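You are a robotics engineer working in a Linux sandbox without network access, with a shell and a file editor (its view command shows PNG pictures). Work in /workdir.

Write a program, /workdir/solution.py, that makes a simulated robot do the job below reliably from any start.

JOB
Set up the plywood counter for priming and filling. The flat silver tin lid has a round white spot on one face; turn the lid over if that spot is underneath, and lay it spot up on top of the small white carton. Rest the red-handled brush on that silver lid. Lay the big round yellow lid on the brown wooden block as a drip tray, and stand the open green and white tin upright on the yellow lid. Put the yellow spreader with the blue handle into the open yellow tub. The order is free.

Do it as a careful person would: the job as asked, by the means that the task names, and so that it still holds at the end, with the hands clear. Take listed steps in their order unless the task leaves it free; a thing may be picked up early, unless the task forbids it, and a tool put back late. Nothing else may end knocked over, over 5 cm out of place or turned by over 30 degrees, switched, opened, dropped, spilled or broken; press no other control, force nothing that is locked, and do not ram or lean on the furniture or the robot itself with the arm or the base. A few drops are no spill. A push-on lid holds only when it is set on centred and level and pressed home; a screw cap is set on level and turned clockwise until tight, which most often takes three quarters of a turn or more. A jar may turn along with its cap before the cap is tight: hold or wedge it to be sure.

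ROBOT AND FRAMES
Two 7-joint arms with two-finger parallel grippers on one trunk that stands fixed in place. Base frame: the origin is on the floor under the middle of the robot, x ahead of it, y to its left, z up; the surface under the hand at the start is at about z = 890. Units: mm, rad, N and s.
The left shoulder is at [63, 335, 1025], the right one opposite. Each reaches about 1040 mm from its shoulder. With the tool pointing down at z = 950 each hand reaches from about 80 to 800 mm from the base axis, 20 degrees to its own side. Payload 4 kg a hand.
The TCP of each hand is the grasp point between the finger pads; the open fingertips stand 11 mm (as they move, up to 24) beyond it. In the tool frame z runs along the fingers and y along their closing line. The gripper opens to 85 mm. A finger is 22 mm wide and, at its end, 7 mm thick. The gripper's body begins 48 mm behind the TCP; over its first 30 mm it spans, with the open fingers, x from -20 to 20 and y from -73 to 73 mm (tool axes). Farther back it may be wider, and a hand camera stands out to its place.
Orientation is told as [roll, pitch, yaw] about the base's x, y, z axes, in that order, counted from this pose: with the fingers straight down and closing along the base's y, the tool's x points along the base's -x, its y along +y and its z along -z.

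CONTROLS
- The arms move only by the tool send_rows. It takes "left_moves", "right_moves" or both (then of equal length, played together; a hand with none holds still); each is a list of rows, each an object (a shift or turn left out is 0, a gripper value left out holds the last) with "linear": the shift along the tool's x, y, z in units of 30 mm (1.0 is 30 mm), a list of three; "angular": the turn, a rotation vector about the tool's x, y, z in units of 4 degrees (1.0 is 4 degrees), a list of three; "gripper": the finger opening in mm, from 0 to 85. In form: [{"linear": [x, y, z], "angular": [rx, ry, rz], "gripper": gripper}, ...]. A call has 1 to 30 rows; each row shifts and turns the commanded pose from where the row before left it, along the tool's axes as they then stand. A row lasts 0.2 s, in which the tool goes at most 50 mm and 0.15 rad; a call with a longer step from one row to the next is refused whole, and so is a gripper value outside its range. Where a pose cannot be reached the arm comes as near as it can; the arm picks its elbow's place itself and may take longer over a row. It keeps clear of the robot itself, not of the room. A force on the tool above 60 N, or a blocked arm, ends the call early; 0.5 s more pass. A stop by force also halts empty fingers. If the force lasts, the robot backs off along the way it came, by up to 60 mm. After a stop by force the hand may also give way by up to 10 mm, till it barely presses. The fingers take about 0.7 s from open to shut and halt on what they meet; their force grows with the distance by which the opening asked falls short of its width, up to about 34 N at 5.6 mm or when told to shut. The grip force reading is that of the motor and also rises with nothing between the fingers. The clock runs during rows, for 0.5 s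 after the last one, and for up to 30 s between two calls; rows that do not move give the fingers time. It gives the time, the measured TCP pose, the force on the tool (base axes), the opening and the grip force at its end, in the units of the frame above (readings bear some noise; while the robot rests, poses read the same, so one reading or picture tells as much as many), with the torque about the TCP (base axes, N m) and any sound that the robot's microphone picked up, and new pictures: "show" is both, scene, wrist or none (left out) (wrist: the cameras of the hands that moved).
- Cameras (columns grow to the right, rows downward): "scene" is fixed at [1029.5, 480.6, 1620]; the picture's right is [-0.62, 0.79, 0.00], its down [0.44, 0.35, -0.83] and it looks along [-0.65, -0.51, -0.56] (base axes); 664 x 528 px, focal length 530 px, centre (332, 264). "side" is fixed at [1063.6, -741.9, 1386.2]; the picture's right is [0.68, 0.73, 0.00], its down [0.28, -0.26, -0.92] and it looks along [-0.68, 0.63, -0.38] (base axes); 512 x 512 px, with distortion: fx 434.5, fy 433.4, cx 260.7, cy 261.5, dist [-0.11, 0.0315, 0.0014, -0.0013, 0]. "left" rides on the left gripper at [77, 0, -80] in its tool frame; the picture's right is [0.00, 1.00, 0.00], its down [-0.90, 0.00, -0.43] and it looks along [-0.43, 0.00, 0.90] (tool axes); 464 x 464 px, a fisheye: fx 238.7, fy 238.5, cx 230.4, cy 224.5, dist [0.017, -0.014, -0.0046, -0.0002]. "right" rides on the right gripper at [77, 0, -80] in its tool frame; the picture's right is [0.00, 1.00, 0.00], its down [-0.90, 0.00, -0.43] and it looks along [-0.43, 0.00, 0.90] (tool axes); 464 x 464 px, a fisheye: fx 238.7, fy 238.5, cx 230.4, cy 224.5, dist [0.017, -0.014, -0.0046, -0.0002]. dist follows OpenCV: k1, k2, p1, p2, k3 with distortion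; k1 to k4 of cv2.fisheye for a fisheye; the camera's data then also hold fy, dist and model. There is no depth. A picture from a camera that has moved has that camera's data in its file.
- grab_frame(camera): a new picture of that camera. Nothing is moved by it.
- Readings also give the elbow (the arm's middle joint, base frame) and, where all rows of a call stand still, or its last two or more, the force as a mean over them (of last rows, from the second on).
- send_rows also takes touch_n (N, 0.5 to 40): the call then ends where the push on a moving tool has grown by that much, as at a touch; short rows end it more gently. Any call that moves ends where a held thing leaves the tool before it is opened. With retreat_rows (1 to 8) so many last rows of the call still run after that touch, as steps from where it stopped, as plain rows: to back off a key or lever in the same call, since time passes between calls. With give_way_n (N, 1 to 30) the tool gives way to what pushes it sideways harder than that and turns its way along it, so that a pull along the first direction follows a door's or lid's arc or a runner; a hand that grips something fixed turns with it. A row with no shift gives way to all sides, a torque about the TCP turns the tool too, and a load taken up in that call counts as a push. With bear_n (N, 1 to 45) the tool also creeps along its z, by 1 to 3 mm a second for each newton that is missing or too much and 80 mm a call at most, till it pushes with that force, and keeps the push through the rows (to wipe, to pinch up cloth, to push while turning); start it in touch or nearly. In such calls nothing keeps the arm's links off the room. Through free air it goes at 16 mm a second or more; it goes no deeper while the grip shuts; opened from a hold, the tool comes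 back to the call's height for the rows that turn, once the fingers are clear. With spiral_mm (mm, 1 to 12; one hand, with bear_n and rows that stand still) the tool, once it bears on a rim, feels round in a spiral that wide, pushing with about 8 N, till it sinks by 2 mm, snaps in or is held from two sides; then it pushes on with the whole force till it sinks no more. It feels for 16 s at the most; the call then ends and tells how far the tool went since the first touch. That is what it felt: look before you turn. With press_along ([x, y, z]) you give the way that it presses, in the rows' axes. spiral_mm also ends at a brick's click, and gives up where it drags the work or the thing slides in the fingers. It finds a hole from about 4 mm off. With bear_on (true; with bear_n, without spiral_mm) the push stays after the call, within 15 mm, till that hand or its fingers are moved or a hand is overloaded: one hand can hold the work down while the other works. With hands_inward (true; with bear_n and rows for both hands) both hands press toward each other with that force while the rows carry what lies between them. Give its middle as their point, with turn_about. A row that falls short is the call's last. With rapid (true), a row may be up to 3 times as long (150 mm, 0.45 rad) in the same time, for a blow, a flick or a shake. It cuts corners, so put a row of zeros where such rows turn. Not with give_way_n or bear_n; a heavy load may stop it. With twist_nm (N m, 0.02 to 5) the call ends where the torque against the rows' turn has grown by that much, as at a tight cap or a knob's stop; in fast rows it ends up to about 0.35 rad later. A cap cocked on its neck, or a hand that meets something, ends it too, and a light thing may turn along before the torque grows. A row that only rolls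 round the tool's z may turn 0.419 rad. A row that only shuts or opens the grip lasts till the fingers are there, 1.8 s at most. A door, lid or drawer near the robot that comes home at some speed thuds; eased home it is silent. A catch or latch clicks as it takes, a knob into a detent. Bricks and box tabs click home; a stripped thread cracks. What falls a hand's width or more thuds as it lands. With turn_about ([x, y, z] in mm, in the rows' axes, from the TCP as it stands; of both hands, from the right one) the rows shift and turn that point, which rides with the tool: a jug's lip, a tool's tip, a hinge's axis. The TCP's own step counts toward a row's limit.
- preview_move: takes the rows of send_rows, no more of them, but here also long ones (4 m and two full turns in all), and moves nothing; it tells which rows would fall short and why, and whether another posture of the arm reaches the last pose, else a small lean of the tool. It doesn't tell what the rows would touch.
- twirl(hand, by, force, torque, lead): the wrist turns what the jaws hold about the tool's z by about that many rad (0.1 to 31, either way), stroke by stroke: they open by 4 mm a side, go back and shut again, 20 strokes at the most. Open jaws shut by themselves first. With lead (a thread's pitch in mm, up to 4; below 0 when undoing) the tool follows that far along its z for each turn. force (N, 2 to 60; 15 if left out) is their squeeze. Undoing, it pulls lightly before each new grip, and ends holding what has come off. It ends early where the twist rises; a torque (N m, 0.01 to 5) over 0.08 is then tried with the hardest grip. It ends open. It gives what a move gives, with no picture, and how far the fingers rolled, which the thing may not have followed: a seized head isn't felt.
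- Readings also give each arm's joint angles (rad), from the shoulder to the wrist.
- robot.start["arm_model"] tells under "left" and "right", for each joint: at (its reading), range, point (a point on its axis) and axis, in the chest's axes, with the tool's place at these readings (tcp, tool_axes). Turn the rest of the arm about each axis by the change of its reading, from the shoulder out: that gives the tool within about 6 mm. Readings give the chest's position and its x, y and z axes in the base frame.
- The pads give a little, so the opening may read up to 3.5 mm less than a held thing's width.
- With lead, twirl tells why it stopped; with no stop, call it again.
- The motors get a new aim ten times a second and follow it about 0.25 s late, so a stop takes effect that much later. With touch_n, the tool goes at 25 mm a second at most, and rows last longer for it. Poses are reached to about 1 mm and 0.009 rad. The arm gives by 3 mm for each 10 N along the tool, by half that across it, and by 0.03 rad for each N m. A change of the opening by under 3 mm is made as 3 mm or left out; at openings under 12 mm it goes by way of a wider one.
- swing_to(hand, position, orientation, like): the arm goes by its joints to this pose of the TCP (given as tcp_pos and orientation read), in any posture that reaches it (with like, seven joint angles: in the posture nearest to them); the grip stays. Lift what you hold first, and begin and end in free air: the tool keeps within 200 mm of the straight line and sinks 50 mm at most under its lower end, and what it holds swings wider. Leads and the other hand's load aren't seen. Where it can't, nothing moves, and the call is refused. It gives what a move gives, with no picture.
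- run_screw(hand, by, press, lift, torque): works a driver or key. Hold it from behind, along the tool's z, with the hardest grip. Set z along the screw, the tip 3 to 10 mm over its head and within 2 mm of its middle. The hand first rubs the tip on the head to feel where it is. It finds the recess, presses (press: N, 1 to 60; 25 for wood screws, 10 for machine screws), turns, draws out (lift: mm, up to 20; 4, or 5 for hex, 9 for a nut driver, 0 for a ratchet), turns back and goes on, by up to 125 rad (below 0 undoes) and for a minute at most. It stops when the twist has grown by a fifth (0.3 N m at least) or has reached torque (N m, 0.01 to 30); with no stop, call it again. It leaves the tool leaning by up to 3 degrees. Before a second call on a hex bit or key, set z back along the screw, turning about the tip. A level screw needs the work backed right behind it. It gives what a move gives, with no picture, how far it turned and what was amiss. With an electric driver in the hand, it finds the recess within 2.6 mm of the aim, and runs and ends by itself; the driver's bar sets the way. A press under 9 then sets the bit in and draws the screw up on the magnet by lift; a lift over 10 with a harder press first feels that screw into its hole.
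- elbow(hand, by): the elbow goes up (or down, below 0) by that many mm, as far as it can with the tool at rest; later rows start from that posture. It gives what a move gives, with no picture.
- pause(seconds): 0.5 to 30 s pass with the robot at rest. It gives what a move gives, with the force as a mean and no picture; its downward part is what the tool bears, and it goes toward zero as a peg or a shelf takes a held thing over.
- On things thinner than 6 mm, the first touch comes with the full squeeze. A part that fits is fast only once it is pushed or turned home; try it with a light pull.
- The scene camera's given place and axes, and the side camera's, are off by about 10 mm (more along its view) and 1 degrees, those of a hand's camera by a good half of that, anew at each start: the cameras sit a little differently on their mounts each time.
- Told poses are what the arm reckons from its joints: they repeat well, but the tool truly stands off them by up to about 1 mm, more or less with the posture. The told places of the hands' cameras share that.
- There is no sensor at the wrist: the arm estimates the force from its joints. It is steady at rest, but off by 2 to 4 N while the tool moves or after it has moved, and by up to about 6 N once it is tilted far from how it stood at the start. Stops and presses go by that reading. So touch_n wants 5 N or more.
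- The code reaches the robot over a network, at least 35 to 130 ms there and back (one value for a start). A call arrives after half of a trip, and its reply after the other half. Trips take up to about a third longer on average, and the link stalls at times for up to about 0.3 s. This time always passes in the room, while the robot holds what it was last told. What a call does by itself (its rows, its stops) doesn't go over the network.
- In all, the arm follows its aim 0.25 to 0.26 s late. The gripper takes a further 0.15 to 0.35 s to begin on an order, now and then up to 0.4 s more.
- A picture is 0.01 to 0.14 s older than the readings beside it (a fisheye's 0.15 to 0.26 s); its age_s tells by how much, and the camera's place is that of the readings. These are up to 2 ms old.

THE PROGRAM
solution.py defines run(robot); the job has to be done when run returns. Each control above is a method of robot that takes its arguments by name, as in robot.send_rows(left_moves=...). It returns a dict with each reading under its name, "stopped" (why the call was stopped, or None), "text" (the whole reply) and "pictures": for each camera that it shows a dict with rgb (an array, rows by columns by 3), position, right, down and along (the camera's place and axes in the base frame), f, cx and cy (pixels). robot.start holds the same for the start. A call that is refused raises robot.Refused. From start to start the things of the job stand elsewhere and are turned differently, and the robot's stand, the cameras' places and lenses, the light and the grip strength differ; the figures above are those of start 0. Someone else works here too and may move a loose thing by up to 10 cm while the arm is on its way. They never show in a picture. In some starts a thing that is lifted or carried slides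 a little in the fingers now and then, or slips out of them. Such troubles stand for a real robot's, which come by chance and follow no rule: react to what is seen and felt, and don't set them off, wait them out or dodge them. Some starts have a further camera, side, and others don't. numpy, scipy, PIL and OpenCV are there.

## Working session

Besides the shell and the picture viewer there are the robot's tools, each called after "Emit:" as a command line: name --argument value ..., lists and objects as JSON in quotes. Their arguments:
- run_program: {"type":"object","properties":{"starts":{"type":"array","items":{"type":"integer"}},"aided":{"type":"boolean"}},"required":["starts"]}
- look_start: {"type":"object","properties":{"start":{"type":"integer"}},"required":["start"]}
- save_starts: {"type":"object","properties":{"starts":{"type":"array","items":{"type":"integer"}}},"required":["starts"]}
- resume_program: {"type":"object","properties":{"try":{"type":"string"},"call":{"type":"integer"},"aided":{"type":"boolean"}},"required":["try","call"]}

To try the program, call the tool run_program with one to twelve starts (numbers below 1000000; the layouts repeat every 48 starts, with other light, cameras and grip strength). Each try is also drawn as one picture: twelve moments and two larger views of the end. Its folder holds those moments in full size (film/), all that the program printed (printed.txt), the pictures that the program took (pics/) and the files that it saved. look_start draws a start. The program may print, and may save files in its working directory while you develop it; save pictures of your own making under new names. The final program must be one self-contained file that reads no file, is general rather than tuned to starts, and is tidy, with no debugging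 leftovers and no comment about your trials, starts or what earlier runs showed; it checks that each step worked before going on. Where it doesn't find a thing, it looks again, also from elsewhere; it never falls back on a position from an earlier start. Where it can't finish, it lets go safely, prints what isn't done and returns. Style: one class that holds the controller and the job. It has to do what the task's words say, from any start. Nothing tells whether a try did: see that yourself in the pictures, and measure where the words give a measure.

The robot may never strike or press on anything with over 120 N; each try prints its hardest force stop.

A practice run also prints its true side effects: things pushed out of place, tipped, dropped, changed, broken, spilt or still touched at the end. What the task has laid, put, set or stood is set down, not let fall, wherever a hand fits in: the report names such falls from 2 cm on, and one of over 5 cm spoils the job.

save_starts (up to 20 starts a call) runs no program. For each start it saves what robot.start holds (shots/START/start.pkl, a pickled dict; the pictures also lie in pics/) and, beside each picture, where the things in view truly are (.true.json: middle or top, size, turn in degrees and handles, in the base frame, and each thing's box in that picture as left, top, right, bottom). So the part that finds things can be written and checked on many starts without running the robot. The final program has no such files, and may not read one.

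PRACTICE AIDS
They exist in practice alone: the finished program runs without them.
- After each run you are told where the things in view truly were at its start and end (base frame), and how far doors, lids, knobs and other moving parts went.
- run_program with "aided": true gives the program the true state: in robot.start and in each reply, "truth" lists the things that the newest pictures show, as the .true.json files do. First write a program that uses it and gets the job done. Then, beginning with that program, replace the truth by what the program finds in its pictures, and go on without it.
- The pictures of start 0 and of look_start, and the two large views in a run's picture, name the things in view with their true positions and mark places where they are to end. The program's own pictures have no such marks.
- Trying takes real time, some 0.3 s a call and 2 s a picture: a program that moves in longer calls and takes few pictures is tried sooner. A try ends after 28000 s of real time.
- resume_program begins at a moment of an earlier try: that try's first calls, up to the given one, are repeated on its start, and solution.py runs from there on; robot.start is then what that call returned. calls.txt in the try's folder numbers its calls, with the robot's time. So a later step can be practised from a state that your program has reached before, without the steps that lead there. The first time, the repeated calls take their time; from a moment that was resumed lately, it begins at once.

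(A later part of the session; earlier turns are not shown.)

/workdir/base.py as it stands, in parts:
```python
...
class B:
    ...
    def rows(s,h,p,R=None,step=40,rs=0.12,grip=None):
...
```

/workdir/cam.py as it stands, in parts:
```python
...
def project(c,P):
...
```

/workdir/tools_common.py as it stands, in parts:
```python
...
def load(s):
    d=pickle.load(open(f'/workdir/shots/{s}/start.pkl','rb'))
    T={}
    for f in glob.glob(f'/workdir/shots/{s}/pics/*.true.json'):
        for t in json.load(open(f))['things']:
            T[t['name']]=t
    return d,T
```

Emit:
run_program --starts '[65,67,70,72,77,78,79,80,81,82,84,85]' --aided true

```text
start 65: the program ran to its end; ended at 43 s after 29 calls; force stops 0; side effects: none; picture: runs/011_start65/film.png
truly, at the start (base frame, mm): primer tin lid middle [238.0, 244.0, 894.0], turned -178.0 degrees; downlight box middle [242.0, 110.0, 945.0], turned -178.0 degrees; filler tub lid middle [310.0, -100.0, 906.0], turned -90.0 degrees; oak worktop offcut middle [664.0, -11.0, 903.0], turned 8.0 degrees; primer tin middle [729.0, 295.0, 925.0], turned -65.0 degrees; plastic spreader middle [710.0, -323.0, 898.0], turned -87.0 degrees; yellow filler tub middle [542.0, -426.0, 979.0], turned -73.0 degrees; paint brush middle [320.0, -320.0, 896.0], turned -114.0 degrees
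truly, at the end (base frame, mm): primer tin lid middle [238.0, 244.0, 894.0], turned -178.0 degrees; downlight box middle [242.0, 110.0, 945.0], turned -178.0 degrees; filler tub lid middle [310.0, -100.0, 906.0], turned -90.0 degrees; oak worktop offcut middle [664.0, -11.0, 903.0], turned 8.0 degrees; primer tin middle [729.0, 295.0, 925.0], turned -65.0 degrees; plastic spreader middle [710.0, -323.0, 898.0], turned -87.0 degrees; yellow filler tub middle [542.0, -426.0, 979.0], turned -73.0 degrees; paint brush middle [320.0, -320.0, 896.0], turned -114.0 degrees

start 67: the program ran to its end; ended at 45 s after 30 calls; force stops 0; side effects: none; picture: runs/011_start67/film.png
truly, at the start (base frame, mm): primer tin lid middle [417.0, 55.0, 894.0], turned -23.0 degrees; downlight box middle [469.0, 178.0, 945.0], turned -23.0 degrees; filler tub lid middle [410.0, -100.0, 907.0], turned -90.0 degrees; oak worktop offcut middle [832.0, -20.0, 903.0], turned -6.0 degrees; primer tin middle [753.0, 187.0, 925.0], turned 114.0 degrees; plastic spreader middle [813.0, -353.0, 898.0], turned -36.0 degrees; yellow filler tub middle [567.0, -391.0, 979.0], turned -61.0 degrees; paint brush middle [339.0, -373.0, 896.0], turned 87.0 degrees
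truly, at the end (base frame, mm): primer tin lid middle [417.0, 55.0, 894.0], turned -23.0 degrees; downlight box middle [519.0, 179.0, 945.0], turned -22.0 degrees; filler tub lid middle [410.0, -100.0, 907.0], turned -90.0 degrees; oak worktop offcut middle [832.0, -20.0, 903.0], turned -6.0 degrees; primer tin middle [753.0, 187.0, 925.0], turned 114.0 degrees; plastic spreader middle [813.0, -353.0, 898.0], turned -36.0 degrees; yellow filler tub middle [567.0, -391.0, 979.0], turned -61.0 degrees; paint brush middle [339.0, -373.0, 896.0], turned 87.0 degrees

start 70: the program ran to its end; ended at 42 s after 29 calls; force stops 0; side effects: none; picture: runs/011_start70/film.png
truly, at the start (base frame, mm): primer tin lid middle [433.0, 397.0, 894.0], turned -115.0 degrees; downlight box middle [552.0, 343.0, 945.0], turned -114.0 degrees; filler tub lid middle [460.0, -50.0, 906.0], turned -90.0 degrees; oak worktop offcut middle [822.0, 90.0, 903.0], turned -7.0 degrees; primer tin middle [862.0, 280.0, 925.0], turned 7.0 degrees; plastic spreader middle [776.0, -181.0, 898.0], turned -117.0 degrees; yellow filler tub middle [551.0, -342.0, 979.0], turned -88.0 degrees; paint brush middle [384.0, -284.0, 896.0], turned -69.0 degrees
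truly, at the end (base frame, mm): primer tin lid middle [433.0, 397.0, 894.0], turned -115.0 degrees; downlight box middle [552.0, 343.0, 945.0], turned -114.0 degrees; filler tub lid middle [460.0, -50.0, 906.0], turned -90.0 degrees; oak worktop offcut middle [822.0, 90.0, 903.0], turned -7.0 degrees; primer tin middle [862.0, 280.0, 925.0], turned 7.0 degrees; plastic spreader middle [776.0, -181.0, 898.0], turned -117.0 degrees; yellow filler tub middle [551.0, -342.0, 979.0], turned -88.0 degrees; paint brush middle [384.0, -284.0, 896.0], turned -69.0 degrees

start 72: the program ran to its end; ended at 43 s after 30 calls; force stops 0; side effects: none; picture: runs/011_start72/film.png
truly, at the start (base frame, mm): primer tin lid middle [583.0, 219.0, 894.0], turned 40.0 degrees; downlight box middle [497.0, 321.0, 945.0], turned 40.0 degrees; filler tub lid middle [510.0, -50.0, 906.0], turned -90.0 degrees; oak worktop offcut middle [974.0, 106.0, 903.0], turned -147.0 degrees; primer tin middle [752.0, 203.0, 925.0], turned 62.0 degrees; plastic spreader middle [720.0, -130.0, 898.0], turned -132.0 degrees; yellow filler tub middle [852.0, -381.0, 979.0], turned 156.0 degrees; paint brush middle [504.0, -317.0, 896.0], turned 103.0 degrees
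truly, at the end (base frame, mm): primer tin lid middle [583.0, 219.0, 894.0], turned 40.0 degrees; downlight box middle [497.0, 321.0, 945.0], turned 40.0 degrees; filler tub lid middle [510.0, -50.0, 906.0], turned -90.0 degrees; oak worktop offcut middle [974.0, 106.0, 903.0], turned -147.0 degrees; primer tin middle [752.0, 203.0, 925.0], turned 62.0 degrees; plastic spreader middle [720.0, -130.0, 898.0], turned -132.0 degrees; yellow filler tub middle [852.0, -381.0, 979.0], turned 156.0 degrees; paint brush middle [504.0, -317.0, 896.0], turned 103.0 degrees; peninsula top drawer middle [616.0, -25.0, 788.0], slid to 0.0 (shut 0.0, open 410.0)
truly, parts that move: peninsula top drawer slides from 0 (shut) to 410 (open) mm: 0 at the start, 0 to 0 on the way, 0 at the end

start 77: the program ran to its end; ended at 43 s after 30 calls; force stops 0; side effects: none; picture: runs/011_start77/film.png
truly, at the start (base frame, mm): primer tin lid middle [590.0, 121.0, 894.0], turned 65.0 degrees; downlight box middle [469.0, 178.0, 945.0], turned 65.0 degrees; filler tub lid middle [510.0, -50.0, 906.0], turned -90.0 degrees; oak worktop offcut middle [821.0, 141.0, 903.0], turned -79.0 degrees; primer tin middle [593.0, 363.0, 925.0], turned 94.0 degrees; plastic spreader middle [718.0, -75.0, 898.0], turned 127.0 degrees; yellow filler tub middle [766.0, -341.0, 979.0], turned 60.0 degrees; paint brush middle [510.0, -217.0, 896.0], turned 14.0 degrees
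truly, at the end (base frame, mm): primer tin lid middle [590.0, 121.0, 894.0], turned 65.0 degrees; downlight box middle [469.0, 178.0, 945.0], turned 65.0 degrees; filler tub lid middle [510.0, -50.0, 906.0], turned -90.0 degrees; oak worktop offcut middle [821.0, 141.0, 903.0], turned -79.0 degrees; primer tin middle [593.0, 363.0, 925.0], turned 94.0 degrees; plastic spreader middle [718.0, -75.0, 898.0], turned 127.0 degrees; yellow filler tub middle [766.0, -341.0, 979.0], turned 60.0 degrees; paint brush middle [510.0, -217.0, 896.0], turned 14.0 degrees; peninsula top drawer middle [616.0, -25.0, 788.0], slid to 0.0 (shut 0.0, open 410.0)
truly, parts that move: peninsula top drawer slides from 0 (shut) to 410 (open) mm: 0 at the start, 0 to 0 on the way, 0 at the end

start 78: the program ran to its end; ended at 42 s after 29 calls; force stops 0; side effects: none; picture: runs/011_start78/film.png
truly, at the start (base frame, mm): primer tin lid middle [388.0, 227.0, 894.0], turned -90.0 degrees; downlight box middle [522.0, 227.0, 945.0], turned -90.0 degrees; filler tub lid middle [410.0, -50.0, 906.0], turned -90.0 degrees; oak worktop offcut middle [743.0, -26.0, 903.0], turned 2.0 degrees; primer tin middle [688.0, 169.0, 925.0], turned -32.0 degrees; plastic spreader middle [613.0, -170.0, 898.0], turned 0.0 degrees; yellow filler tub middle [645.0, -387.0, 979.0], turned 161.0 degrees; paint brush middle [384.0, -356.0, 896.0], turned 49.0 degrees
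truly, at the end (base frame, mm): primer tin lid middle [388.0, 227.0, 894.0], turned -90.0 degrees; downlight box middle [522.0, 227.0, 945.0], turned -90.0 degrees; filler tub lid middle [410.0, -50.0, 906.0], turned -90.0 degrees; oak worktop offcut middle [743.0, -26.0, 903.0], turned 2.0 degrees; primer tin middle [688.0, 169.0, 925.0], turned -32.0 degrees; plastic spreader middle [613.0, -170.0, 898.0], turned 0.0 degrees; yellow filler tub middle [645.0, -387.0, 979.0], turned 161.0 degrees; paint brush middle [384.0, -356.0, 896.0], turned 49.0 degrees

start 79: the program ran to its end; ended at 44 s after 30 calls; force stops 0; side effects: none; picture: runs/011_start79/film.png
truly, at the start (base frame, mm): primer tin lid middle [535.0, 58.0, 894.0], turned 9.0 degrees; downlight box middle [514.0, 190.0, 945.0], turned 9.0 degrees; filler tub lid middle [460.0, -100.0, 906.0], turned -90.0 degrees; oak worktop offcut middle [905.0, 86.0, 903.0], turned 96.0 degrees; primer tin middle [700.0, 138.0, 925.0], turned 74.0 degrees; plastic spreader middle [830.0, -131.0, 898.0], turned -115.0 degrees; yellow filler tub middle [749.0, -369.0, 979.0], turned 4.0 degrees; paint brush middle [461.0, -317.0, 896.0], turned -52.0 degrees
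truly, at the end (base frame, mm): primer tin lid middle [535.0, 58.0, 894.0], turned 9.0 degrees; downlight box middle [514.0, 190.0, 945.0], turned 9.0 degrees; filler tub lid middle [460.0, -100.0, 906.0], turned -90.0 degrees; oak worktop offcut middle [905.0, 86.0, 903.0], turned 96.0 degrees; primer tin middle [700.0, 138.0, 925.0], turned 74.0 degrees; plastic spreader middle [830.0, -131.0, 898.0], turned -115.0 degrees; yellow filler tub middle [749.0, -369.0, 979.0], turned 4.0 degrees; paint brush middle [461.0, -317.0, 896.0], turned -52.0 degrees; peninsula top drawer middle [566.0, -75.0, 788.0], slid to 0.0 (shut 0.0, open 410.0)
truly, parts that move: peninsula top drawer slides from 0 (shut) to 410 (open) mm: 0 at the start, 0 to 0 on the way, 0 at the end

start 80: the program ran to its end; ended at 42 s after 29 calls; force stops 0; side effects: none; picture: runs/011_start80/film.png
truly, at the start (base frame, mm): primer tin lid middle [487.0, 180.0, 894.0], turned -49.0 degrees; downlight box middle [587.0, 267.0, 945.0], turned -49.0 degrees; filler tub lid middle [460.0, -100.0, 906.0], turned -90.0 degrees; oak worktop offcut middle [776.0, -5.0, 903.0], turned 44.0 degrees; primer tin middle [778.0, 246.0, 925.0], turned 98.0 degrees; plastic spreader middle [692.0, -219.0, 898.0], turned 150.0 degrees; yellow filler tub middle [708.0, -429.0, 979.0], turned -59.0 degrees; paint brush middle [425.0, -389.0, 896.0], turned 133.0 degrees
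truly, at the end (base frame, mm): primer tin lid middle [487.0, 180.0, 894.0], turned -49.0 degrees; downlight box middle [587.0, 267.0, 945.0], turned -49.0 degrees; filler tub lid middle [460.0, -100.0, 906.0], turned -90.0 degrees; oak worktop offcut middle [776.0, -5.0, 903.0], turned 44.0 degrees; primer tin middle [778.0, 246.0, 925.0], turned 98.0 degrees; plastic spreader middle [692.0, -219.0, 898.0], turned 150.0 degrees; yellow filler tub middle [708.0, -429.0, 979.0], turned -59.0 degrees; paint brush middle [425.0, -389.0, 896.0], turned 133.0 degrees; peninsula top drawer middle [566.0, -75.0, 788.0], slid to 0.0 (shut 0.0, open 410.0)
truly, parts that move: peninsula top drawer slides from 0 (shut) to 410 (open) mm: 0 at the start, 0 to 0 on the way, 0 at the end

start 81: the program ran to its end; ended at 41 s after 29 calls; force stops 0; side effects: none; picture: runs/011_start81/film.png
truly, at the start (base frame, mm): primer tin lid middle [501.0, 303.0, 894.0], turned 169.0 degrees; downlight box middle [475.0, 172.0, 945.0], turned 169.0 degrees; filler tub lid middle [510.0, -100.0, 906.0], turned -90.0 degrees; oak worktop offcut middle [788.0, 62.0, 903.0], turned 83.0 degrees; primer tin middle [769.0, 292.0, 925.0], turned 128.0 degrees; plastic spreader middle [776.0, -178.0, 898.0], turned -167.0 degrees; yellow filler tub middle [702.0, -406.0, 979.0], turned 34.0 degrees; paint brush middle [465.0, -356.0, 896.0], turned 141.0 degrees
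truly, at the end (base frame, mm): primer tin lid middle [501.0, 303.0, 894.0], turned 169.0 degrees; downlight box middle [475.0, 172.0, 945.0], turned 169.0 degrees; filler tub lid middle [510.0, -100.0, 906.0], turned -90.0 degrees; oak worktop offcut middle [788.0, 62.0, 903.0], turned 83.0 degrees; primer tin middle [769.0, 292.0, 925.0], turned 128.0 degrees; plastic spreader middle [776.0, -178.0, 898.0], turned -167.0 degrees; yellow filler tub middle [702.0, -406.0, 979.0], turned 34.0 degrees; paint brush middle [465.0, -356.0, 896.0], turned 141.0 degrees

start 82: the program ran to its end; ended at 45 s after 30 calls; force stops 0; side effects: none; picture: runs/011_start82/film.png
truly, at the start (base frame, mm): primer tin lid middle [785.0, -10.0, 894.0], turned 10.0 degrees; downlight box middle [762.0, 122.0, 945.0], turned 10.0 degrees; filler tub lid middle [510.0, -100.0, 906.0], turned -90.0 degrees; oak worktop offcut middle [979.0, 94.0, 903.0], turned -174.0 degrees; primer tin middle [792.0, 294.0, 925.0], turned -63.0 degrees; plastic spreader middle [748.0, -153.0, 898.0], turned -133.0 degrees; yellow filler tub middle [849.0, -417.0, 979.0], turned -116.0 degrees; paint brush middle [510.0, -316.0, 896.0], turned -103.0 degrees
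truly, at the end (base frame, mm): primer tin lid middle [785.0, -10.0, 894.0], turned 10.0 degrees; downlight box middle [762.0, 122.0, 945.0], turned 10.0 degrees; filler tub lid middle [510.0, -100.0, 906.0], turned -90.0 degrees; oak worktop offcut middle [979.0, 94.0, 903.0], turned -174.0 degrees; primer tin middle [792.0, 294.0, 925.0], turned -63.0 degrees; plastic spreader middle [748.0, -153.0, 898.0], turned -133.0 degrees; yellow filler tub middle [849.0, -417.0, 979.0], turned -116.0 degrees; paint brush middle [510.0, -316.0, 896.0], turned -103.0 degrees; peninsula top drawer middle [616.0, -75.0, 788.0], slid to 0.0 (shut 0.0, open 410.0); tape measure middle [1050.0, -203.0, 907.0], turned -90.0 degrees
truly, parts that move: peninsula top drawer slides from 0 (shut) to 410 (open) mm: 0 at the start, 0 to 0 on the way, 0 at the end

start 84: the program ran to its end; ended at 44 s after 30 calls; force stops 0; side effects: none; picture: runs/011_start84/film.png
truly, at the start (base frame, mm): primer tin lid middle [734.0, 270.0, 894.0], turned 179.0 degrees; downlight box middle [732.0, 137.0, 945.0], turned 179.0 degrees; filler tub lid middle [460.0, -100.0, 906.0], turned -90.0 degrees; oak worktop offcut middle [752.0, -43.0, 903.0], turned 72.0 degrees; primer tin middle [896.0, 311.0, 925.0], turned 57.0 degrees; plastic spreader middle [861.0, -305.0, 898.0], turned 153.0 degrees; yellow filler tub middle [644.0, -377.0, 979.0], turned 90.0 degrees; paint brush middle [410.0, -319.0, 896.0], turned 141.0 degrees
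truly, at the end (base frame, mm): primer tin lid middle [734.0, 270.0, 894.0], turned 179.0 degrees; downlight box middle [732.0, 137.0, 945.0], turned 179.0 degrees; filler tub lid middle [460.0, -100.0, 906.0], turned -90.0 degrees; oak worktop offcut middle [752.0, -43.0, 903.0], turned 72.0 degrees; primer tin middle [896.0, 311.0, 925.0], turned 57.0 degrees; plastic spreader middle [861.0, -305.0, 898.0], turned 153.0 degrees; yellow filler tub middle [644.0, -377.0, 979.0], turned 90.0 degrees; paint brush middle [410.0, -319.0, 896.0], turned 141.0 degrees

start 85: the program ran to its end; ended at 43 s after 30 calls; force stops 0; side effects: none; picture: runs/011_start85/film.png
truly, at the start (base frame, mm): primer tin lid middle [669.0, 190.0, 894.0], turned -59.0 degrees; downlight box middle [782.0, 259.0, 945.0], turned -59.0 degrees; filler tub lid middle [510.0, -50.0, 906.0], turned -90.0 degrees; oak worktop offcut middle [856.0, -85.0, 903.0], turned 65.0 degrees; primer tin middle [959.0, 241.0, 925.0], turned -148.0 degrees; plastic spreader middle [609.0, -233.0, 898.0], turned 179.0 degrees; yellow filler tub middle [883.0, -373.0, 979.0], turned -53.0 degrees; paint brush middle [475.0, -330.0, 896.0], turned -1.0 degrees
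truly, at the end (base frame, mm): primer tin lid middle [669.0, 190.0, 894.0], turned -59.0 degrees; downlight box middle [782.0, 259.0, 945.0], turned -59.0 degrees; filler tub lid middle [510.0, -50.0, 906.0], turned -90.0 degrees; oak worktop offcut middle [856.0, -85.0, 903.0], turned 65.0 degrees; primer tin middle [959.0, 241.0, 925.0], turned -148.0 degrees; plastic spreader middle [609.0, -233.0, 898.0], turned 179.0 degrees; yellow filler tub middle [883.0, -373.0, 979.0], turned -53.0 degrees; paint brush middle [475.0, -330.0, 896.0], turned -1.0 degrees; peninsula top drawer middle [616.0, -25.0, 788.0], slid to 0.0 (shut 0.0, open 410.0)
truly, parts that move: peninsula top drawer slides from 0 (shut) to 410 (open) mm: 0 at the start, 0 to 0 on the way, 0 at the end
```

Emit:
run_program --starts '[91,92,93,94,95,58,74,100,105,123,135]' --aided true

```text
start 91: the program ran to its end; ended at 43 s after 30 calls; force stops 0; side effects: none; picture: runs/012_start91/film.png
truly, at the start (base frame, mm): primer tin lid middle [581.0, 141.0, 894.0], turned 162.0 degrees; downlight box middle [497.0, 75.0, 945.0], turned 137.0 degrees; filler tub lid middle [310.0, -100.0, 906.0], turned -90.0 degrees; oak worktop offcut middle [728.0, 56.0, 903.0], turned 169.0 degrees; primer tin middle [595.0, 251.0, 925.0], turned 109.0 degrees; plastic spreader middle [688.0, -405.0, 898.0], turned 136.0 degrees; yellow filler tub middle [475.0, -344.0, 979.0], turned 103.0 degrees; paint brush middle [274.0, -340.0, 896.0], turned -83.0 degrees
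truly, at the end (base frame, mm): primer tin lid middle [581.0, 141.0, 894.0], turned 162.0 degrees; downlight box middle [497.0, 75.0, 945.0], turned 137.0 degrees; filler tub lid middle [310.0, -100.0, 906.0], turned -90.0 degrees; oak worktop offcut middle [728.0, 56.0, 903.0], turned 169.0 degrees; primer tin middle [595.0, 251.0, 925.0], turned 109.0 degrees; plastic spreader middle [688.0, -405.0, 898.0], turned 136.0 degrees; yellow filler tub middle [475.0, -344.0, 979.0], turned 103.0 degrees; paint brush middle [274.0, -340.0, 896.0], turned -83.0 degrees

start 92: the program ran to its end; ended at 43 s after 30 calls; force stops 0; side effects: none; picture: runs/012_start92/film.png
truly, at the start (base frame, mm): primer tin lid middle [612.0, 297.0, 894.0], turned 91.0 degrees; downlight box middle [478.0, 295.0, 945.0], turned 91.0 degrees; filler tub lid middle [460.0, -100.0, 906.0], turned -90.0 degrees; oak worktop offcut middle [911.0, 71.0, 903.0], turned -160.0 degrees; primer tin middle [626.0, 138.0, 925.0], turned -146.0 degrees; plastic spreader middle [830.0, -195.0, 898.0], turned -177.0 degrees; yellow filler tub middle [679.0, -399.0, 979.0], turned 37.0 degrees; paint brush middle [436.0, -411.0, 896.0], turned -77.0 degrees
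truly, at the end (base frame, mm): primer tin lid middle [612.0, 297.0, 894.0], turned 91.0 degrees; downlight box middle [478.0, 295.0, 945.0], turned 91.0 degrees; filler tub lid middle [460.0, -100.0, 906.0], turned -90.0 degrees; oak worktop offcut middle [911.0, 71.0, 903.0], turned -160.0 degrees; primer tin middle [626.0, 138.0, 925.0], turned -146.0 degrees; plastic spreader middle [830.0, -195.0, 898.0], turned -177.0 degrees; yellow filler tub middle [679.0, -399.0, 979.0], turned 37.0 degrees; paint brush middle [436.0, -411.0, 896.0], turned -77.0 degrees

start 93: the program ran to its end; ended at 41 s after 29 calls; force stops 0; side effects: none; picture: runs/012_start93/film.png
truly, at the start (base frame, mm): primer tin lid middle [408.0, 357.0, 894.0], turned -153.0 degrees; downlight box middle [467.0, 238.0, 945.0], turned -153.0 degrees; filler tub lid middle [410.0, -50.0, 906.0], turned -90.0 degrees; oak worktop offcut middle [684.0, 116.0, 903.0], turned -107.0 degrees; primer tin middle [690.0, 351.0, 925.0], turned -86.0 degrees; plastic spreader middle [641.0, -160.0, 898.0], turned 31.0 degrees; yellow filler tub middle [562.0, -355.0, 979.0], turned -100.0 degrees; paint brush middle [346.0, -374.0, 896.0], turned 52.0 degrees
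truly, at the end (base frame, mm): primer tin lid middle [408.0, 357.0, 894.0], turned -153.0 degrees; downlight box middle [467.0, 238.0, 945.0], turned -153.0 degrees; filler tub lid middle [410.0, -50.0, 906.0], turned -90.0 degrees; oak worktop offcut middle [684.0, 116.0, 903.0], turned -107.0 degrees; primer tin middle [690.0, 351.0, 925.0], turned -86.0 degrees; plastic spreader middle [641.0, -160.0, 898.0], turned 31.0 degrees; yellow filler tub middle [562.0, -355.0, 979.0], turned -100.0 degrees; paint brush middle [346.0, -374.0, 896.0], turned 52.0 degrees

start 94: the program ran to its end; ended at 42 s after 29 calls; force stops 0; side effects: none; picture: runs/012_start94/film.png
truly, at the start (base frame, mm): primer tin lid middle [513.0, 219.0, 894.0], turned 119.0 degrees; downlight box middle [386.0, 148.0, 945.0], turned 119.0 degrees; filler tub lid middle [460.0, -100.0, 906.0], turned -90.0 degrees; oak worktop offcut middle [685.0, -13.0, 903.0], turned -4.0 degrees; primer tin middle [916.0, 216.0, 925.0], turned 159.0 degrees; plastic spreader middle [733.0, -167.0, 898.0], turned 7.0 degrees; yellow filler tub middle [733.0, -401.0, 979.0], turned 10.0 degrees; paint brush middle [479.0, -391.0, 896.0], turned -57.0 degrees
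truly, at the end (base frame, mm): primer tin lid middle [513.0, 219.0, 894.0], turned 119.0 degrees; downlight box middle [386.0, 148.0, 945.0], turned 119.0 degrees; filler tub lid middle [460.0, -100.0, 906.0], turned -90.0 degrees; oak worktop offcut middle [685.0, -13.0, 903.0], turned -4.0 degrees; primer tin middle [916.0, 216.0, 925.0], turned 159.0 degrees; plastic spreader middle [733.0, -167.0, 898.0], turned 7.0 degrees; yellow filler tub middle [733.0, -401.0, 979.0], turned 10.0 degrees; paint brush middle [479.0, -391.0, 896.0], turned -57.0 degrees; peninsula top drawer middle [566.0, -75.0, 788.0], slid to 0.0 (shut 0.0, open 410.0)
truly, parts that move: peninsula top drawer slides from 0 (shut) to 410 (open) mm: 0 at the start, 0 to 0 on the way, 0 at the end

start 95: the program ran to its end; ended at 41 s after 29 calls; force stops 0; side effects: none; picture: runs/012_start95/film.png
truly, at the start (base frame, mm): primer tin lid middle [453.0, 260.0, 894.0], turned -166.0 degrees; downlight box middle [486.0, 131.0, 945.0], turned -166.0 degrees; filler tub lid middle [410.0, -50.0, 906.0], turned -90.0 degrees; oak worktop offcut middle [822.0, 38.0, 903.0], turned 166.0 degrees; primer tin middle [718.0, 285.0, 925.0], turned 100.0 degrees; plastic spreader middle [692.0, -174.0, 898.0], turned -11.0 degrees; yellow filler tub middle [522.0, -378.0, 979.0], turned -90.0 degrees; paint brush middle [370.0, -272.0, 896.0], turned -90.0 degrees
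truly, at the end (base frame, mm): primer tin lid middle [453.0, 260.0, 894.0], turned -166.0 degrees; downlight box middle [486.0, 131.0, 945.0], turned -166.0 degrees; filler tub lid middle [410.0, -50.0, 906.0], turned -90.0 degrees; oak worktop offcut middle [822.0, 38.0, 903.0], turned 166.0 degrees; primer tin middle [718.0, 285.0, 925.0], turned 100.0 degrees; plastic spreader middle [692.0, -174.0, 898.0], turned -11.0 degrees; yellow filler tub middle [522.0, -378.0, 979.0], turned -90.0 degrees; paint brush middle [370.0, -272.0, 896.0], turned -90.0 degrees

start 58: the program ran to its end; ended at 37 s after 26 calls; force stops 0; side effects: none; picture: runs/012_start58/film.png
truly, at the start (base frame, mm): primer tin lid middle [198.0, 245.0, 7.0], turned -70.0 degrees; downlight box middle [502.0, 317.0, 945.0], turned -74.0 degrees; filler tub lid middle [510.0, -50.0, 906.0], turned -90.0 degrees; oak worktop offcut middle [796.0, 97.0, 903.0], turned -71.0 degrees; primer tin middle [828.0, 302.0, 925.0], turned 98.0 degrees; plastic spreader middle [818.0, -140.0, 898.0], turned 170.0 degrees; yellow filler tub middle [718.0, -368.0, 979.0], turned -142.0 degrees; paint brush middle [493.0, -389.0, 896.0], turned 51.0 degrees
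truly, at the end (base frame, mm): primer tin lid middle [198.0, 245.0, 7.0], turned -70.0 degrees; downlight box middle [502.0, 317.0, 945.0], turned -74.0 degrees; filler tub lid middle [510.0, -50.0, 906.0], turned -90.0 degrees; oak worktop offcut middle [796.0, 97.0, 903.0], turned -71.0 degrees; primer tin middle [828.0, 302.0, 925.0], turned 98.0 degrees; plastic spreader middle [818.0, -140.0, 898.0], turned 170.0 degrees; yellow filler tub middle [718.0, -368.0, 979.0], turned -142.0 degrees; paint brush middle [493.0, -389.0, 896.0], turned 51.0 degrees

start 74: the program ran to its end; ended at 39 s after 26 calls; force stops 0; side effects: none; picture: runs/012_start74/film.png
truly, at the start (base frame, mm): primer tin lid middle [140.0, 370.0, 6.0], turned -115.0 degrees; downlight box middle [423.0, 240.0, 945.0], turned -115.0 degrees; filler tub lid middle [460.0, -100.0, 906.0], turned -90.0 degrees; oak worktop offcut middle [750.0, 24.0, 903.0], turned -9.0 degrees; primer tin middle [801.0, 249.0, 925.0], turned 125.0 degrees; plastic spreader middle [735.0, -214.0, 898.0], turned -107.0 degrees; yellow filler tub middle [610.0, -428.0, 979.0], turned -90.0 degrees; paint brush middle [511.0, -298.0, 896.0], turned 0.0 degrees
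truly, at the end (base frame, mm): primer tin lid middle [140.0, 370.0, 6.0], turned -115.0 degrees; downlight box middle [423.0, 240.0, 945.0], turned -115.0 degrees; filler tub lid middle [460.0, -100.0, 906.0], turned -90.0 degrees; oak worktop offcut middle [750.0, 24.0, 903.0], turned -9.0 degrees; primer tin middle [801.0, 249.0, 925.0], turned 125.0 degrees; plastic spreader middle [735.0, -214.0, 898.0], turned -107.0 degrees; yellow filler tub middle [610.0, -428.0, 979.0], turned -90.0 degrees; paint brush middle [511.0, -298.0, 896.0], turned 0.0 degrees

start 100: the program ran to its end; ended at 43 s after 30 calls; force stops 0; side effects: none; picture: runs/012_start100/film.png
truly, at the start (base frame, mm): primer tin lid middle [368.0, 94.0, 905.0], turned -35.0 degrees; downlight box middle [444.0, 204.0, 945.0], turned -34.0 degrees; filler tub lid middle [360.0, -51.0, 907.0], turned -90.0 degrees; oak worktop offcut middle [730.0, 60.0, 903.0], turned -2.0 degrees; primer tin middle [827.0, 287.0, 925.0], turned 31.0 degrees; plastic spreader middle [688.0, -133.0, 898.0], turned 27.0 degrees; yellow filler tub middle [568.0, -346.0, 979.0], turned -119.0 degrees; paint brush middle [324.0, -385.0, 896.0], turned 42.0 degrees
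truly, at the end (base frame, mm): primer tin lid middle [368.0, 94.0, 905.0], turned -35.0 degrees; downlight box middle [444.0, 204.0, 945.0], turned -34.0 degrees; filler tub lid middle [360.0, -51.0, 907.0], turned -90.0 degrees; oak worktop offcut middle [730.0, 60.0, 903.0], turned -2.0 degrees; primer tin middle [827.0, 287.0, 925.0], turned 31.0 degrees; plastic spreader middle [688.0, -133.0, 898.0], turned 27.0 degrees; yellow filler tub middle [568.0, -346.0, 979.0], turned -119.0 degrees; paint brush middle [324.0, -385.0, 896.0], turned 42.0 degrees

start 105: the program ran to its end; ended at 41 s after 29 calls; force stops 0; side effects: none; picture: runs/012_start105/film.png
truly, at the start (base frame, mm): primer tin lid middle [553.0, 262.0, 916.0], turned 115.0 degrees; downlight box middle [461.0, 221.0, 945.0], turned 114.0 degrees; filler tub lid middle [410.0, -100.0, 906.0], turned -90.0 degrees; oak worktop offcut middle [730.0, 130.0, 903.0], turned -28.0 degrees; primer tin middle [639.0, 319.0, 925.0], turned -8.0 degrees; plastic spreader middle [797.0, -292.0, 898.0], turned 152.0 degrees; yellow filler tub middle [581.0, -334.0, 979.0], turned -105.0 degrees; paint brush middle [378.0, -309.0, 896.0], turned 58.0 degrees
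truly, at the end (base frame, mm): primer tin lid middle [553.0, 262.0, 916.0], turned 115.0 degrees; downlight box middle [461.0, 221.0, 945.0], turned 114.0 degrees; filler tub lid middle [410.0, -100.0, 906.0], turned -90.0 degrees; oak worktop offcut middle [730.0, 130.0, 903.0], turned -28.0 degrees; primer tin middle [639.0, 319.0, 925.0], turned -8.0 degrees; plastic spreader middle [797.0, -292.0, 898.0], turned 152.0 degrees; yellow filler tub middle [581.0, -334.0, 979.0], turned -105.0 degrees; paint brush middle [378.0, -309.0, 896.0], turned 58.0 degrees

start 123: the program ran to its end; ended at 43 s after 30 calls; force stops 0; side effects: none; picture: runs/012_start123/film.png
truly, at the start (base frame, mm): primer tin lid middle [766.0, 28.0, 911.0], turned 87.0 degrees; downlight box middle [631.0, 41.0, 945.0], turned 86.0 degrees; filler tub lid middle [460.0, -50.0, 906.0], turned -90.0 degrees; oak worktop offcut middle [896.0, 65.0, 903.0], turned -171.0 degrees; primer tin middle [730.0, 260.0, 925.0], turned -145.0 degrees; plastic spreader middle [812.0, -167.0, 898.0], turned 24.0 degrees; yellow filler tub middle [632.0, -339.0, 979.0], turned 88.0 degrees; paint brush middle [425.0, -321.0, 896.0], turned -85.0 degrees
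truly, at the end (base frame, mm): primer tin lid middle [766.0, 28.0, 911.0], turned 87.0 degrees; downlight box middle [631.0, 41.0, 945.0], turned 86.0 degrees; filler tub lid middle [460.0, -50.0, 906.0], turned -90.0 degrees; oak worktop offcut middle [896.0, 65.0, 903.0], turned -171.0 degrees; primer tin middle [730.0, 260.0, 925.0], turned -145.0 degrees; plastic spreader middle [812.0, -167.0, 898.0], turned 24.0 degrees; yellow filler tub middle [632.0, -339.0, 979.0], turned 88.0 degrees; paint brush middle [425.0, -321.0, 896.0], turned -85.0 degrees; peninsula top drawer middle [566.0, -25.0, 788.0], slid to 0.0 (shut 0.0, open 410.0); tape measure middle [1000.0, -153.0, 907.0], turned -90.0 degrees
truly, parts that move: peninsula top drawer slides from 0 (shut) to 410 (open) mm: 0 at the start, 0 to 0 on the way, 0 at the end

start 135: the program ran to its end; ended at 43 s after 29 calls; force stops 0; side effects: none; picture: runs/012_start135/film.png
truly, at the start (base frame, mm): primer tin lid middle [574.0, 308.0, 919.0], turned 55.0 degrees; downlight box middle [485.0, 350.0, 945.0], turned 61.0 degrees; filler tub lid middle [460.0, -50.0, 906.0], turned -90.0 degrees; oak worktop offcut middle [856.0, 63.0, 903.0], turned -122.0 degrees; primer tin middle [670.0, 268.0, 925.0], turned 78.0 degrees; plastic spreader middle [710.0, -173.0, 898.0], turned -12.0 degrees; yellow filler tub middle [603.0, -348.0, 979.0], turned 95.0 degrees; paint brush middle [421.0, -347.0, 896.0], turned -117.0 degrees
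truly, at the end (base frame, mm): primer tin lid middle [574.0, 308.0, 919.0], turned 55.0 degrees; downlight box middle [485.0, 350.0, 945.0], turned 61.0 degrees; filler tub lid middle [460.0, -50.0, 906.0], turned -90.0 degrees; oak worktop offcut middle [856.0, 63.0, 903.0], turned -122.0 degrees; primer tin middle [670.0, 268.0, 925.0], turned 78.0 degrees; plastic spreader middle [710.0, -173.0, 898.0], turned -12.0 degrees; yellow filler tub middle [603.0, -348.0, 979.0], turned 95.0 degrees; paint brush middle [421.0, -347.0, 896.0], turned -117.0 degrees
```

```bash
cd /workdir
cat > data.py <<'E'
import pickle,glob,re,numpy as np
NAMES={'primer tin lid':'silver lid','downlight box':'carton','filler tub lid':'yellow lid','oak worktop offcut':'block','primer tin':'tin','plastic spreader':'spreader','yellow filler tub':'tub','paint brush':'brush'}
FILES={int(re.search(r'start(\d+)',f).group(1)):f for f in sorted(glob.glob('/workdir/runs/0[01]*/rec.pkl')) if re.search(r'/0(09|10|11|12)_',f)}
def rec(s): return pickle.load(open(FILES[s],'rb'))
def truth(r,tags=('start','survey')):
    T={}
    for x in r:
        if x['tag'] in tags:
            for t in x['truth'] or []:
                if t['name'] in NAMES: T[NAMES[t['name']]]=t
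    return T
E
cat > c1.py <<'E'
import data,cam,numpy as np,cv2
from collections import defaultdict
S=defaultdict(list); G=[]
def samp(c,P,img):
    uv=cam.project(c,P); h,w=img.shape[:2]
    ok=(uv[:,0]>3)&(uv[:,0]<w-4)&(uv[:,1]>3)&(uv[:,1]<(h-4 if c.get('model')!='fisheye' else 250))
    if c.get('model')=='fisheye': ok&=np.hypot(uv[:,0]-c['cx'],uv[:,1]-c['cy'])<235
    uv=uv[ok].round().astype(int); return img[uv[:,1],uv[:,0]],ok.mean()
rng=np.random.default_rng(0)
for s in data.FILES:
    r=data.rec(s); T=data.truth(r); y=np.array(T['yellow lid']['centre'])
    for x in r:
        if x['tag']!='survey': continue
        c=x['pic']; L=np.log(cv2.GaussianBlur(c['rgb'].astype(np.float32),(0,0),1)+8)
        F=np.dstack([L.mean(2),L[...,0]-L[...,1],L[...,1]-L[...,2]])
        P=np.column_stack([rng.uniform(400,1000,2000),rng.uniform(-450,350,2000),np.full(2000,890)])
        v,_=samp(c,P,F); base=np.median(v,0); G.append(base); F=F-base
        S['counter'].append(np.percentile(v-base,[15,85],axis=0).T.ravel())
        for n,t in T.items():
            if t['centre'][2]<800: continue
            a=np.radians(t['yaw']); e=np.array([np.cos(a),np.sin(a),0]); o=np.array([*t['centre'][:2],t['foot_top_z'][1]]); j=rng.normal(0,1,(60,3))*[1,1,0]
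            parts={'silver lid':[('silver',o+15*j)],'carton':[('carton',o+18*j)],'yellow lid':[('ylid',o+30*j)],'block':[('block',o+30*j)],'tin':[('paint',o+12*j-[0,0,12])],'tub':[('filler',o+15*j-[0,0,55])],'spreader':[],'brush':[]}[n]
            for k,P in parts:
                v,f=samp(c,P,F)
                if f>.9: S[k].append(np.median(v,0))
            if n in('spreader','brush','tin'):
                b=[t2['box'] for t2 in x['truth'] if data.NAMES.get(t2['name'])==n]
                if not b: continue
                b=np.clip(b[0],0,None); v=F[b[1]:b[3],b[0]:b[2]].reshape(-1,3)
                if len(v)<300 or (c.get('model')=='fisheye' and b[3]>250): continue
                key={'spreader':v[:,2],'brush':-v[:,1],'tin':v[:,1]}[n]
                S[{'spreader':'blue','brush':'red','tin':'green'}[n]].append(np.median(v[np.argsort(key)[:len(v)//16]],0))
        P=np.column_stack([rng.uniform(400,900,200),rng.uniform(y[1]+500,y[1]+560,200),np.full(200,890)]); v,f=samp(c,P,F)
        if f>.5: S['floor'].append(np.median(v,0))
np.set_printoptions(precision=3,suppress=True,linewidth=170)
print('base',np.percentile(G,[0,5,50,95,100],axis=0).T)
for k,v in S.items():
    print(k,len(v)); print(np.percentile(v,[2,10,50,90,98],axis=0).T)
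E
python c1.py
```

```text
Traceback (most recent call last):
  File "/workdir/c1.py", line 27, in <module>
    b=[t2['box'] for t2 in x['truth'] if data.NAMES.get(t2['name'])==n]
       ~~^^^^^^^
KeyError: 'box'
```

```bash
cd /workdir && python - <<'E'
s=open('c1.py').read()
s=s.replace("""                b=[t2['box'] for t2 in x['truth'] if data.NAMES.get(t2['name'])==n]
                if not b: continue
                b=np.clip(b[0],0,None); v=""","""                h=np.array(t['size'])/2; q=np.array([[i*h[0],k*h[1],l*h[2]] for i in(-1,1) for k in(-1,1) for l in(-1,1)])
                uv=cam.project(c,t['centre']+q[:,:1]*e+q[:,1:2]*np.cross([0,0,1],e)+q[:,2:]*[0,0,1]); b=np.r_[uv.min(0),uv.max(0)].astype(int)
                if b.min()<0 or b[2]>F.shape[1] or b[3]>F.shape[0]: continue
                v=""")
open('c1.py','w').write(s)
E
python c1.py
```

```text
numpy/_core/fromnumeric.py:3860: RuntimeWarning: Mean of empty slice.
  return _methods._mean(a, axis=axis, dtype=dtype,
numpy/_core/_methods.py:136: RuntimeWarning: invalid value encountered in divide
  ret = um.true_divide(
Traceback (most recent call last):
  File "/workdir/c1.py", line 18, in <module>
    S['counter'].append(np.percentile(v-base,[15,85],axis=0).T.ravel())
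                        ~~~~~~~~~~~~~^^^^^^^^^^^^^^^^^^^^^^^
IndexError: index -1 is out of bounds for axis 0 with size 0
```

```bash
cd /workdir && sed -i 's/v,_=samp(c,P,F); base=/v,_=samp(c,P,F)\n        if len(v)<50: print("few",s,x["camera"]); continue\n        base=/' c1.py && python c1.py
```

```text
few 16 left
few 16 right
base [[ 4.594  4.77   4.955  5.159  5.295]
 [-0.066 -0.011  0.047  0.093  0.146]
 [-0.022 -0.009  0.048  0.091  0.171]]
counter 388
[[-0.504 -0.458 -0.41  -0.356 -0.324]
 [ 0.058  0.083  0.138  0.195  0.22 ]
 [-0.04  -0.029 -0.017 -0.012 -0.009]
 [ 0.035  0.077  0.164  0.185  0.193]
 [-0.029 -0.024 -0.016 -0.011 -0.008]
 [ 0.05   0.157  0.301  1.024  1.087]]
ylid 294
[[-0.57  -0.504 -0.423 -0.249  0.101]
 [ 0.078  0.174  0.189  0.201  0.205]
 [ 0.255  0.794  1.15   1.226  1.256]]
red 196
[[-0.918 -0.815 -0.715 -0.546 -0.344]
 [ 0.216  0.365  0.77   0.853  0.872]
 [-0.043 -0.025  0.017  0.038  0.074]]
silver 234
[[-0.376 -0.268 -0.113  0.152  0.365]
 [-0.06  -0.053 -0.043 -0.029 -0.005]
 [-0.062 -0.049 -0.03  -0.015  0.011]]
carton 197
[[-0.016  0.01   0.12   0.206  0.247]
 [-0.06  -0.051 -0.042 -0.035 -0.033]
 [-0.044 -0.035 -0.02  -0.006 -0.003]]
block 293
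[[-0.533 -0.48  -0.409 -0.328 -0.249]
 [ 0.132  0.151  0.172  0.183  0.19 ]
 [ 0.192  0.226  0.292  0.311  0.322]]
blue 258
[[-0.924 -0.776 -0.608 -0.505 -0.044]
 [-0.525 -0.5   -0.446 -0.345 -0.008]
 [-0.58  -0.562 -0.528 -0.463 -0.01 ]]
paint 192
[[-0.141 -0.055  0.033  0.103  0.128]
 [-0.053 -0.048 -0.042 -0.036 -0.034]
 [-0.039 -0.035 -0.027 -0.02  -0.016]]
green 174
[[-1.158 -1.078 -0.907 -0.366 -0.115]
 [-0.377 -0.349 -0.309 -0.091 -0.054]
 [-0.034 -0.004  0.05   0.071  0.079]]
floor 132
[[-0.233 -0.188  0.005  0.141  0.183]
 [-0.044 -0.038 -0.031 -0.011 -0.002]
 [-0.049 -0.045 -0.037 -0.023 -0.01 ]]
filler 140
[[-0.771 -0.727 -0.361 -0.279 -0.231]
 [ 0.015  0.023  0.042  0.218  0.223]
 [ 0.092  0.103  0.134  1.336  1.428]]
```

```bash
cd /workdir && cat > c2.py <<'E'
import data,cam,numpy as np,cv2,sys
rng=np.random.default_rng(0); rows=[]
for s,ks in ((9,(5,12,13)),(91,(5,9,12)),(13,(6,10,13)),(4,(4,12,13))):
    r=data.rec(s); row=[]
    for k in ks:
        c=r[k]['pic']; L=np.log(cv2.GaussianBlur(c['rgb'].astype(np.float32),(0,0),1.2)+8)
        F=np.dstack([L.mean(2),L[...,0]-L[...,1],L[...,1]-L[...,2]])
        P=np.column_stack([rng.uniform(400,1000,2000),rng.uniform(-450,350,2000),np.full(2000,890)]); uv=cam.project(c,P).astype(int); h,w=F.shape[:2]
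        ok=(uv[:,0]>0)&(uv[:,0]<w)&(uv[:,1]>0)&(uv[:,1]<(250 if w==464 else h)); v=F[uv[ok,1],uv[ok,0]]
        F-=np.median(v[np.abs(v[:,0]-np.percentile(v[:,0],70))<.3],0)
        g=np.clip(128-1200*(F[...,1]+F[...,2]),0,255).astype(np.uint8)
        im=np.hstack([c['rgb'][...,::-1],np.dstack([g]*3)]); row.append(cv2.resize(im,(600,300),interpolation=cv2.INTER_AREA))
    rows.append(np.hstack(row))
cv2.imwrite('v/a.png',np.vstack(rows))
E
python c2.py
```

```text
(no output)
```

View /workdir/v/a.png

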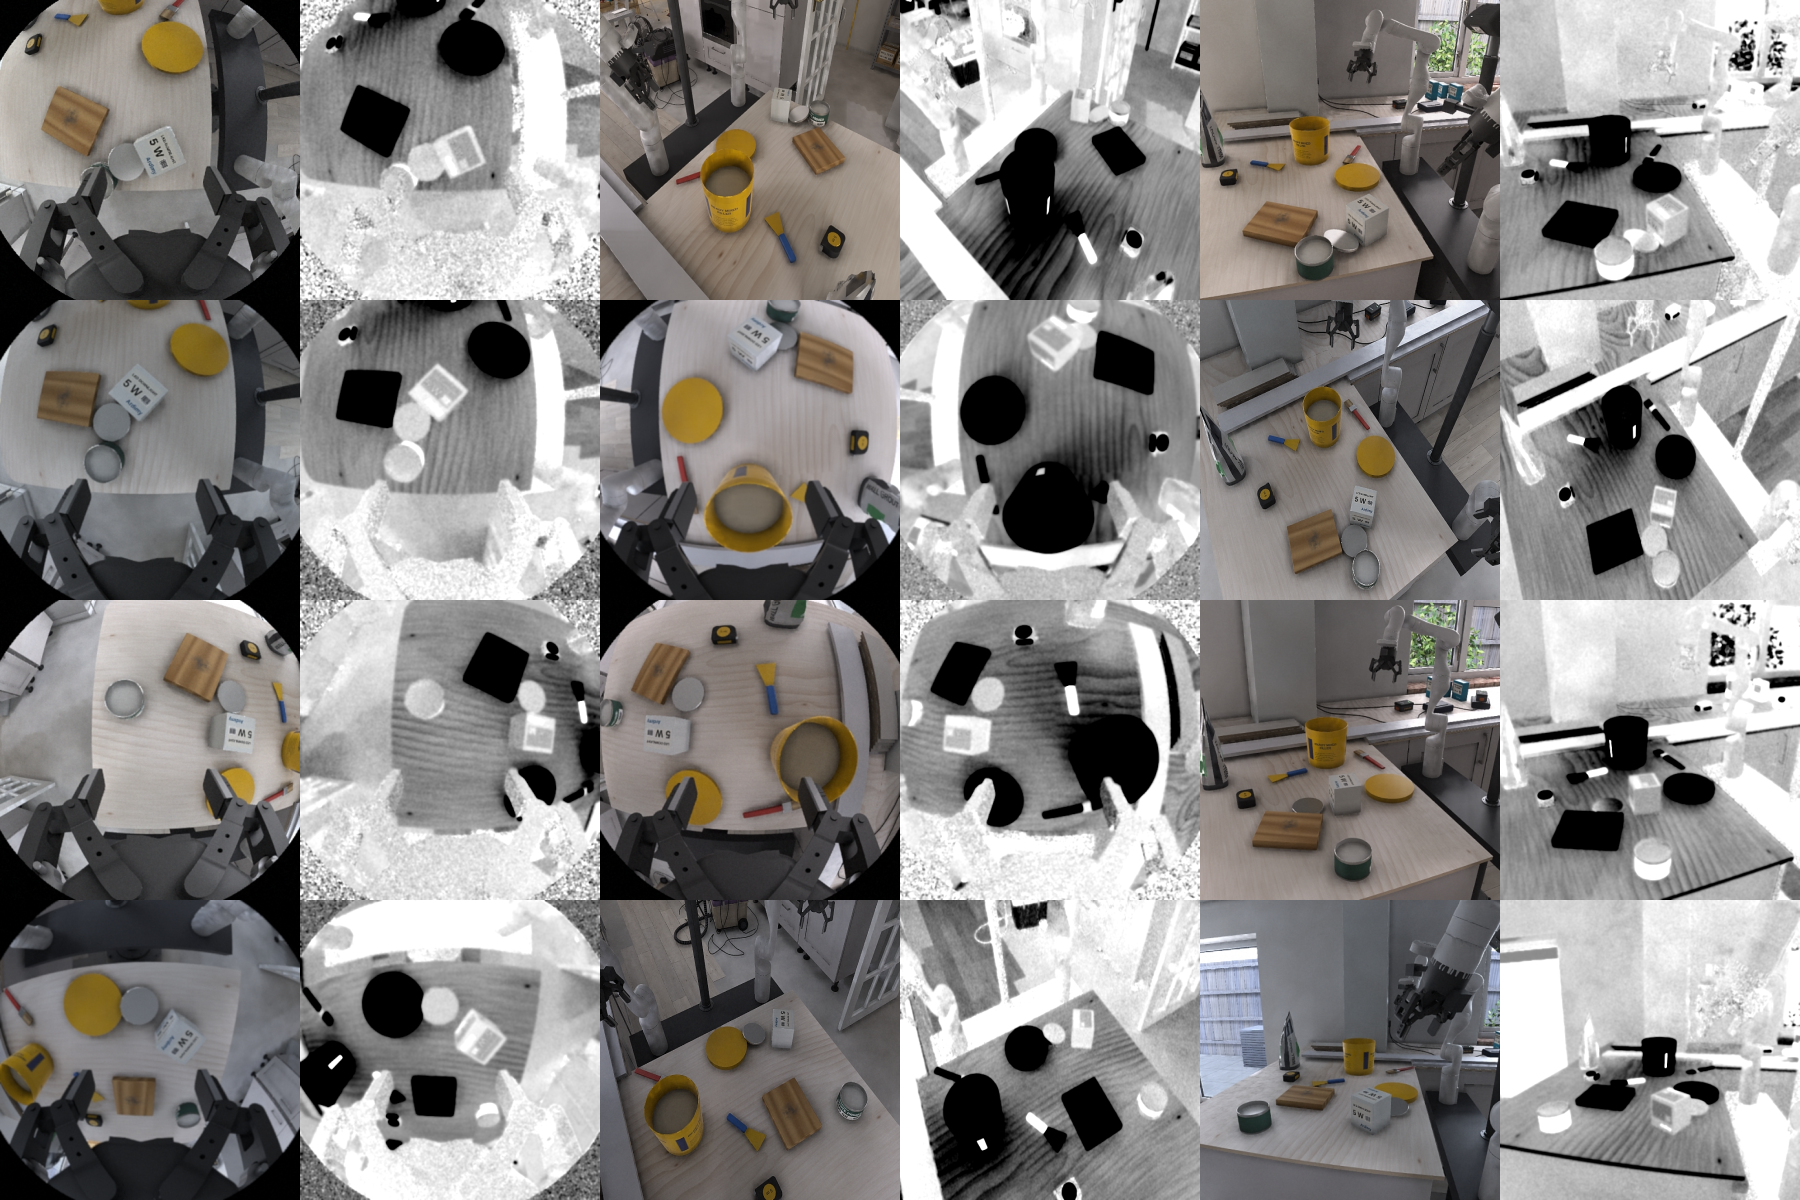

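```bash
cd /workdir && cat > c3.py <<'E'
import data,cam,numpy as np,cv2
rows=[]
for s in (4,9,27,39):
    r=data.rec(s); T=data.truth(r); row=[]
    for n in ('brush','spreader'):
        c=[x for x in r if x['tag']==n][0]['pic']; t=T[n]; a=np.radians(t['yaw']); e=np.array([np.cos(a),np.sin(a),0]); f=np.cross([0,0,1],e)
        X,Y=np.meshgrid(np.arange(-130,130,1/3),np.arange(-45,45,1/3))
        P=np.array([*t['centre'][:2],900])+X[...,None]*e+Y[...,None]*f; uv=cam.project(c,P).astype(np.float32)
        im=cv2.remap(c['rgb'],uv[...,0],uv[...,1],cv2.INTER_CUBIC)[...,::-1].copy()
        for x in range(-120,130,20): im[::4,(x+130)*3]=(0,255,0); cv2.putText(im,str(x),((x+130)*3,12),0,.4,(0,0,0),1)
        for y in range(-40,41,20): im[(y+45)*3,::4]=(0,255,0)
        row.append(im)
    rows.append(np.hstack(row))
cv2.imwrite('v/a.png',np.vstack(rows))
E
python c3.py
```

```text
(no output)
```

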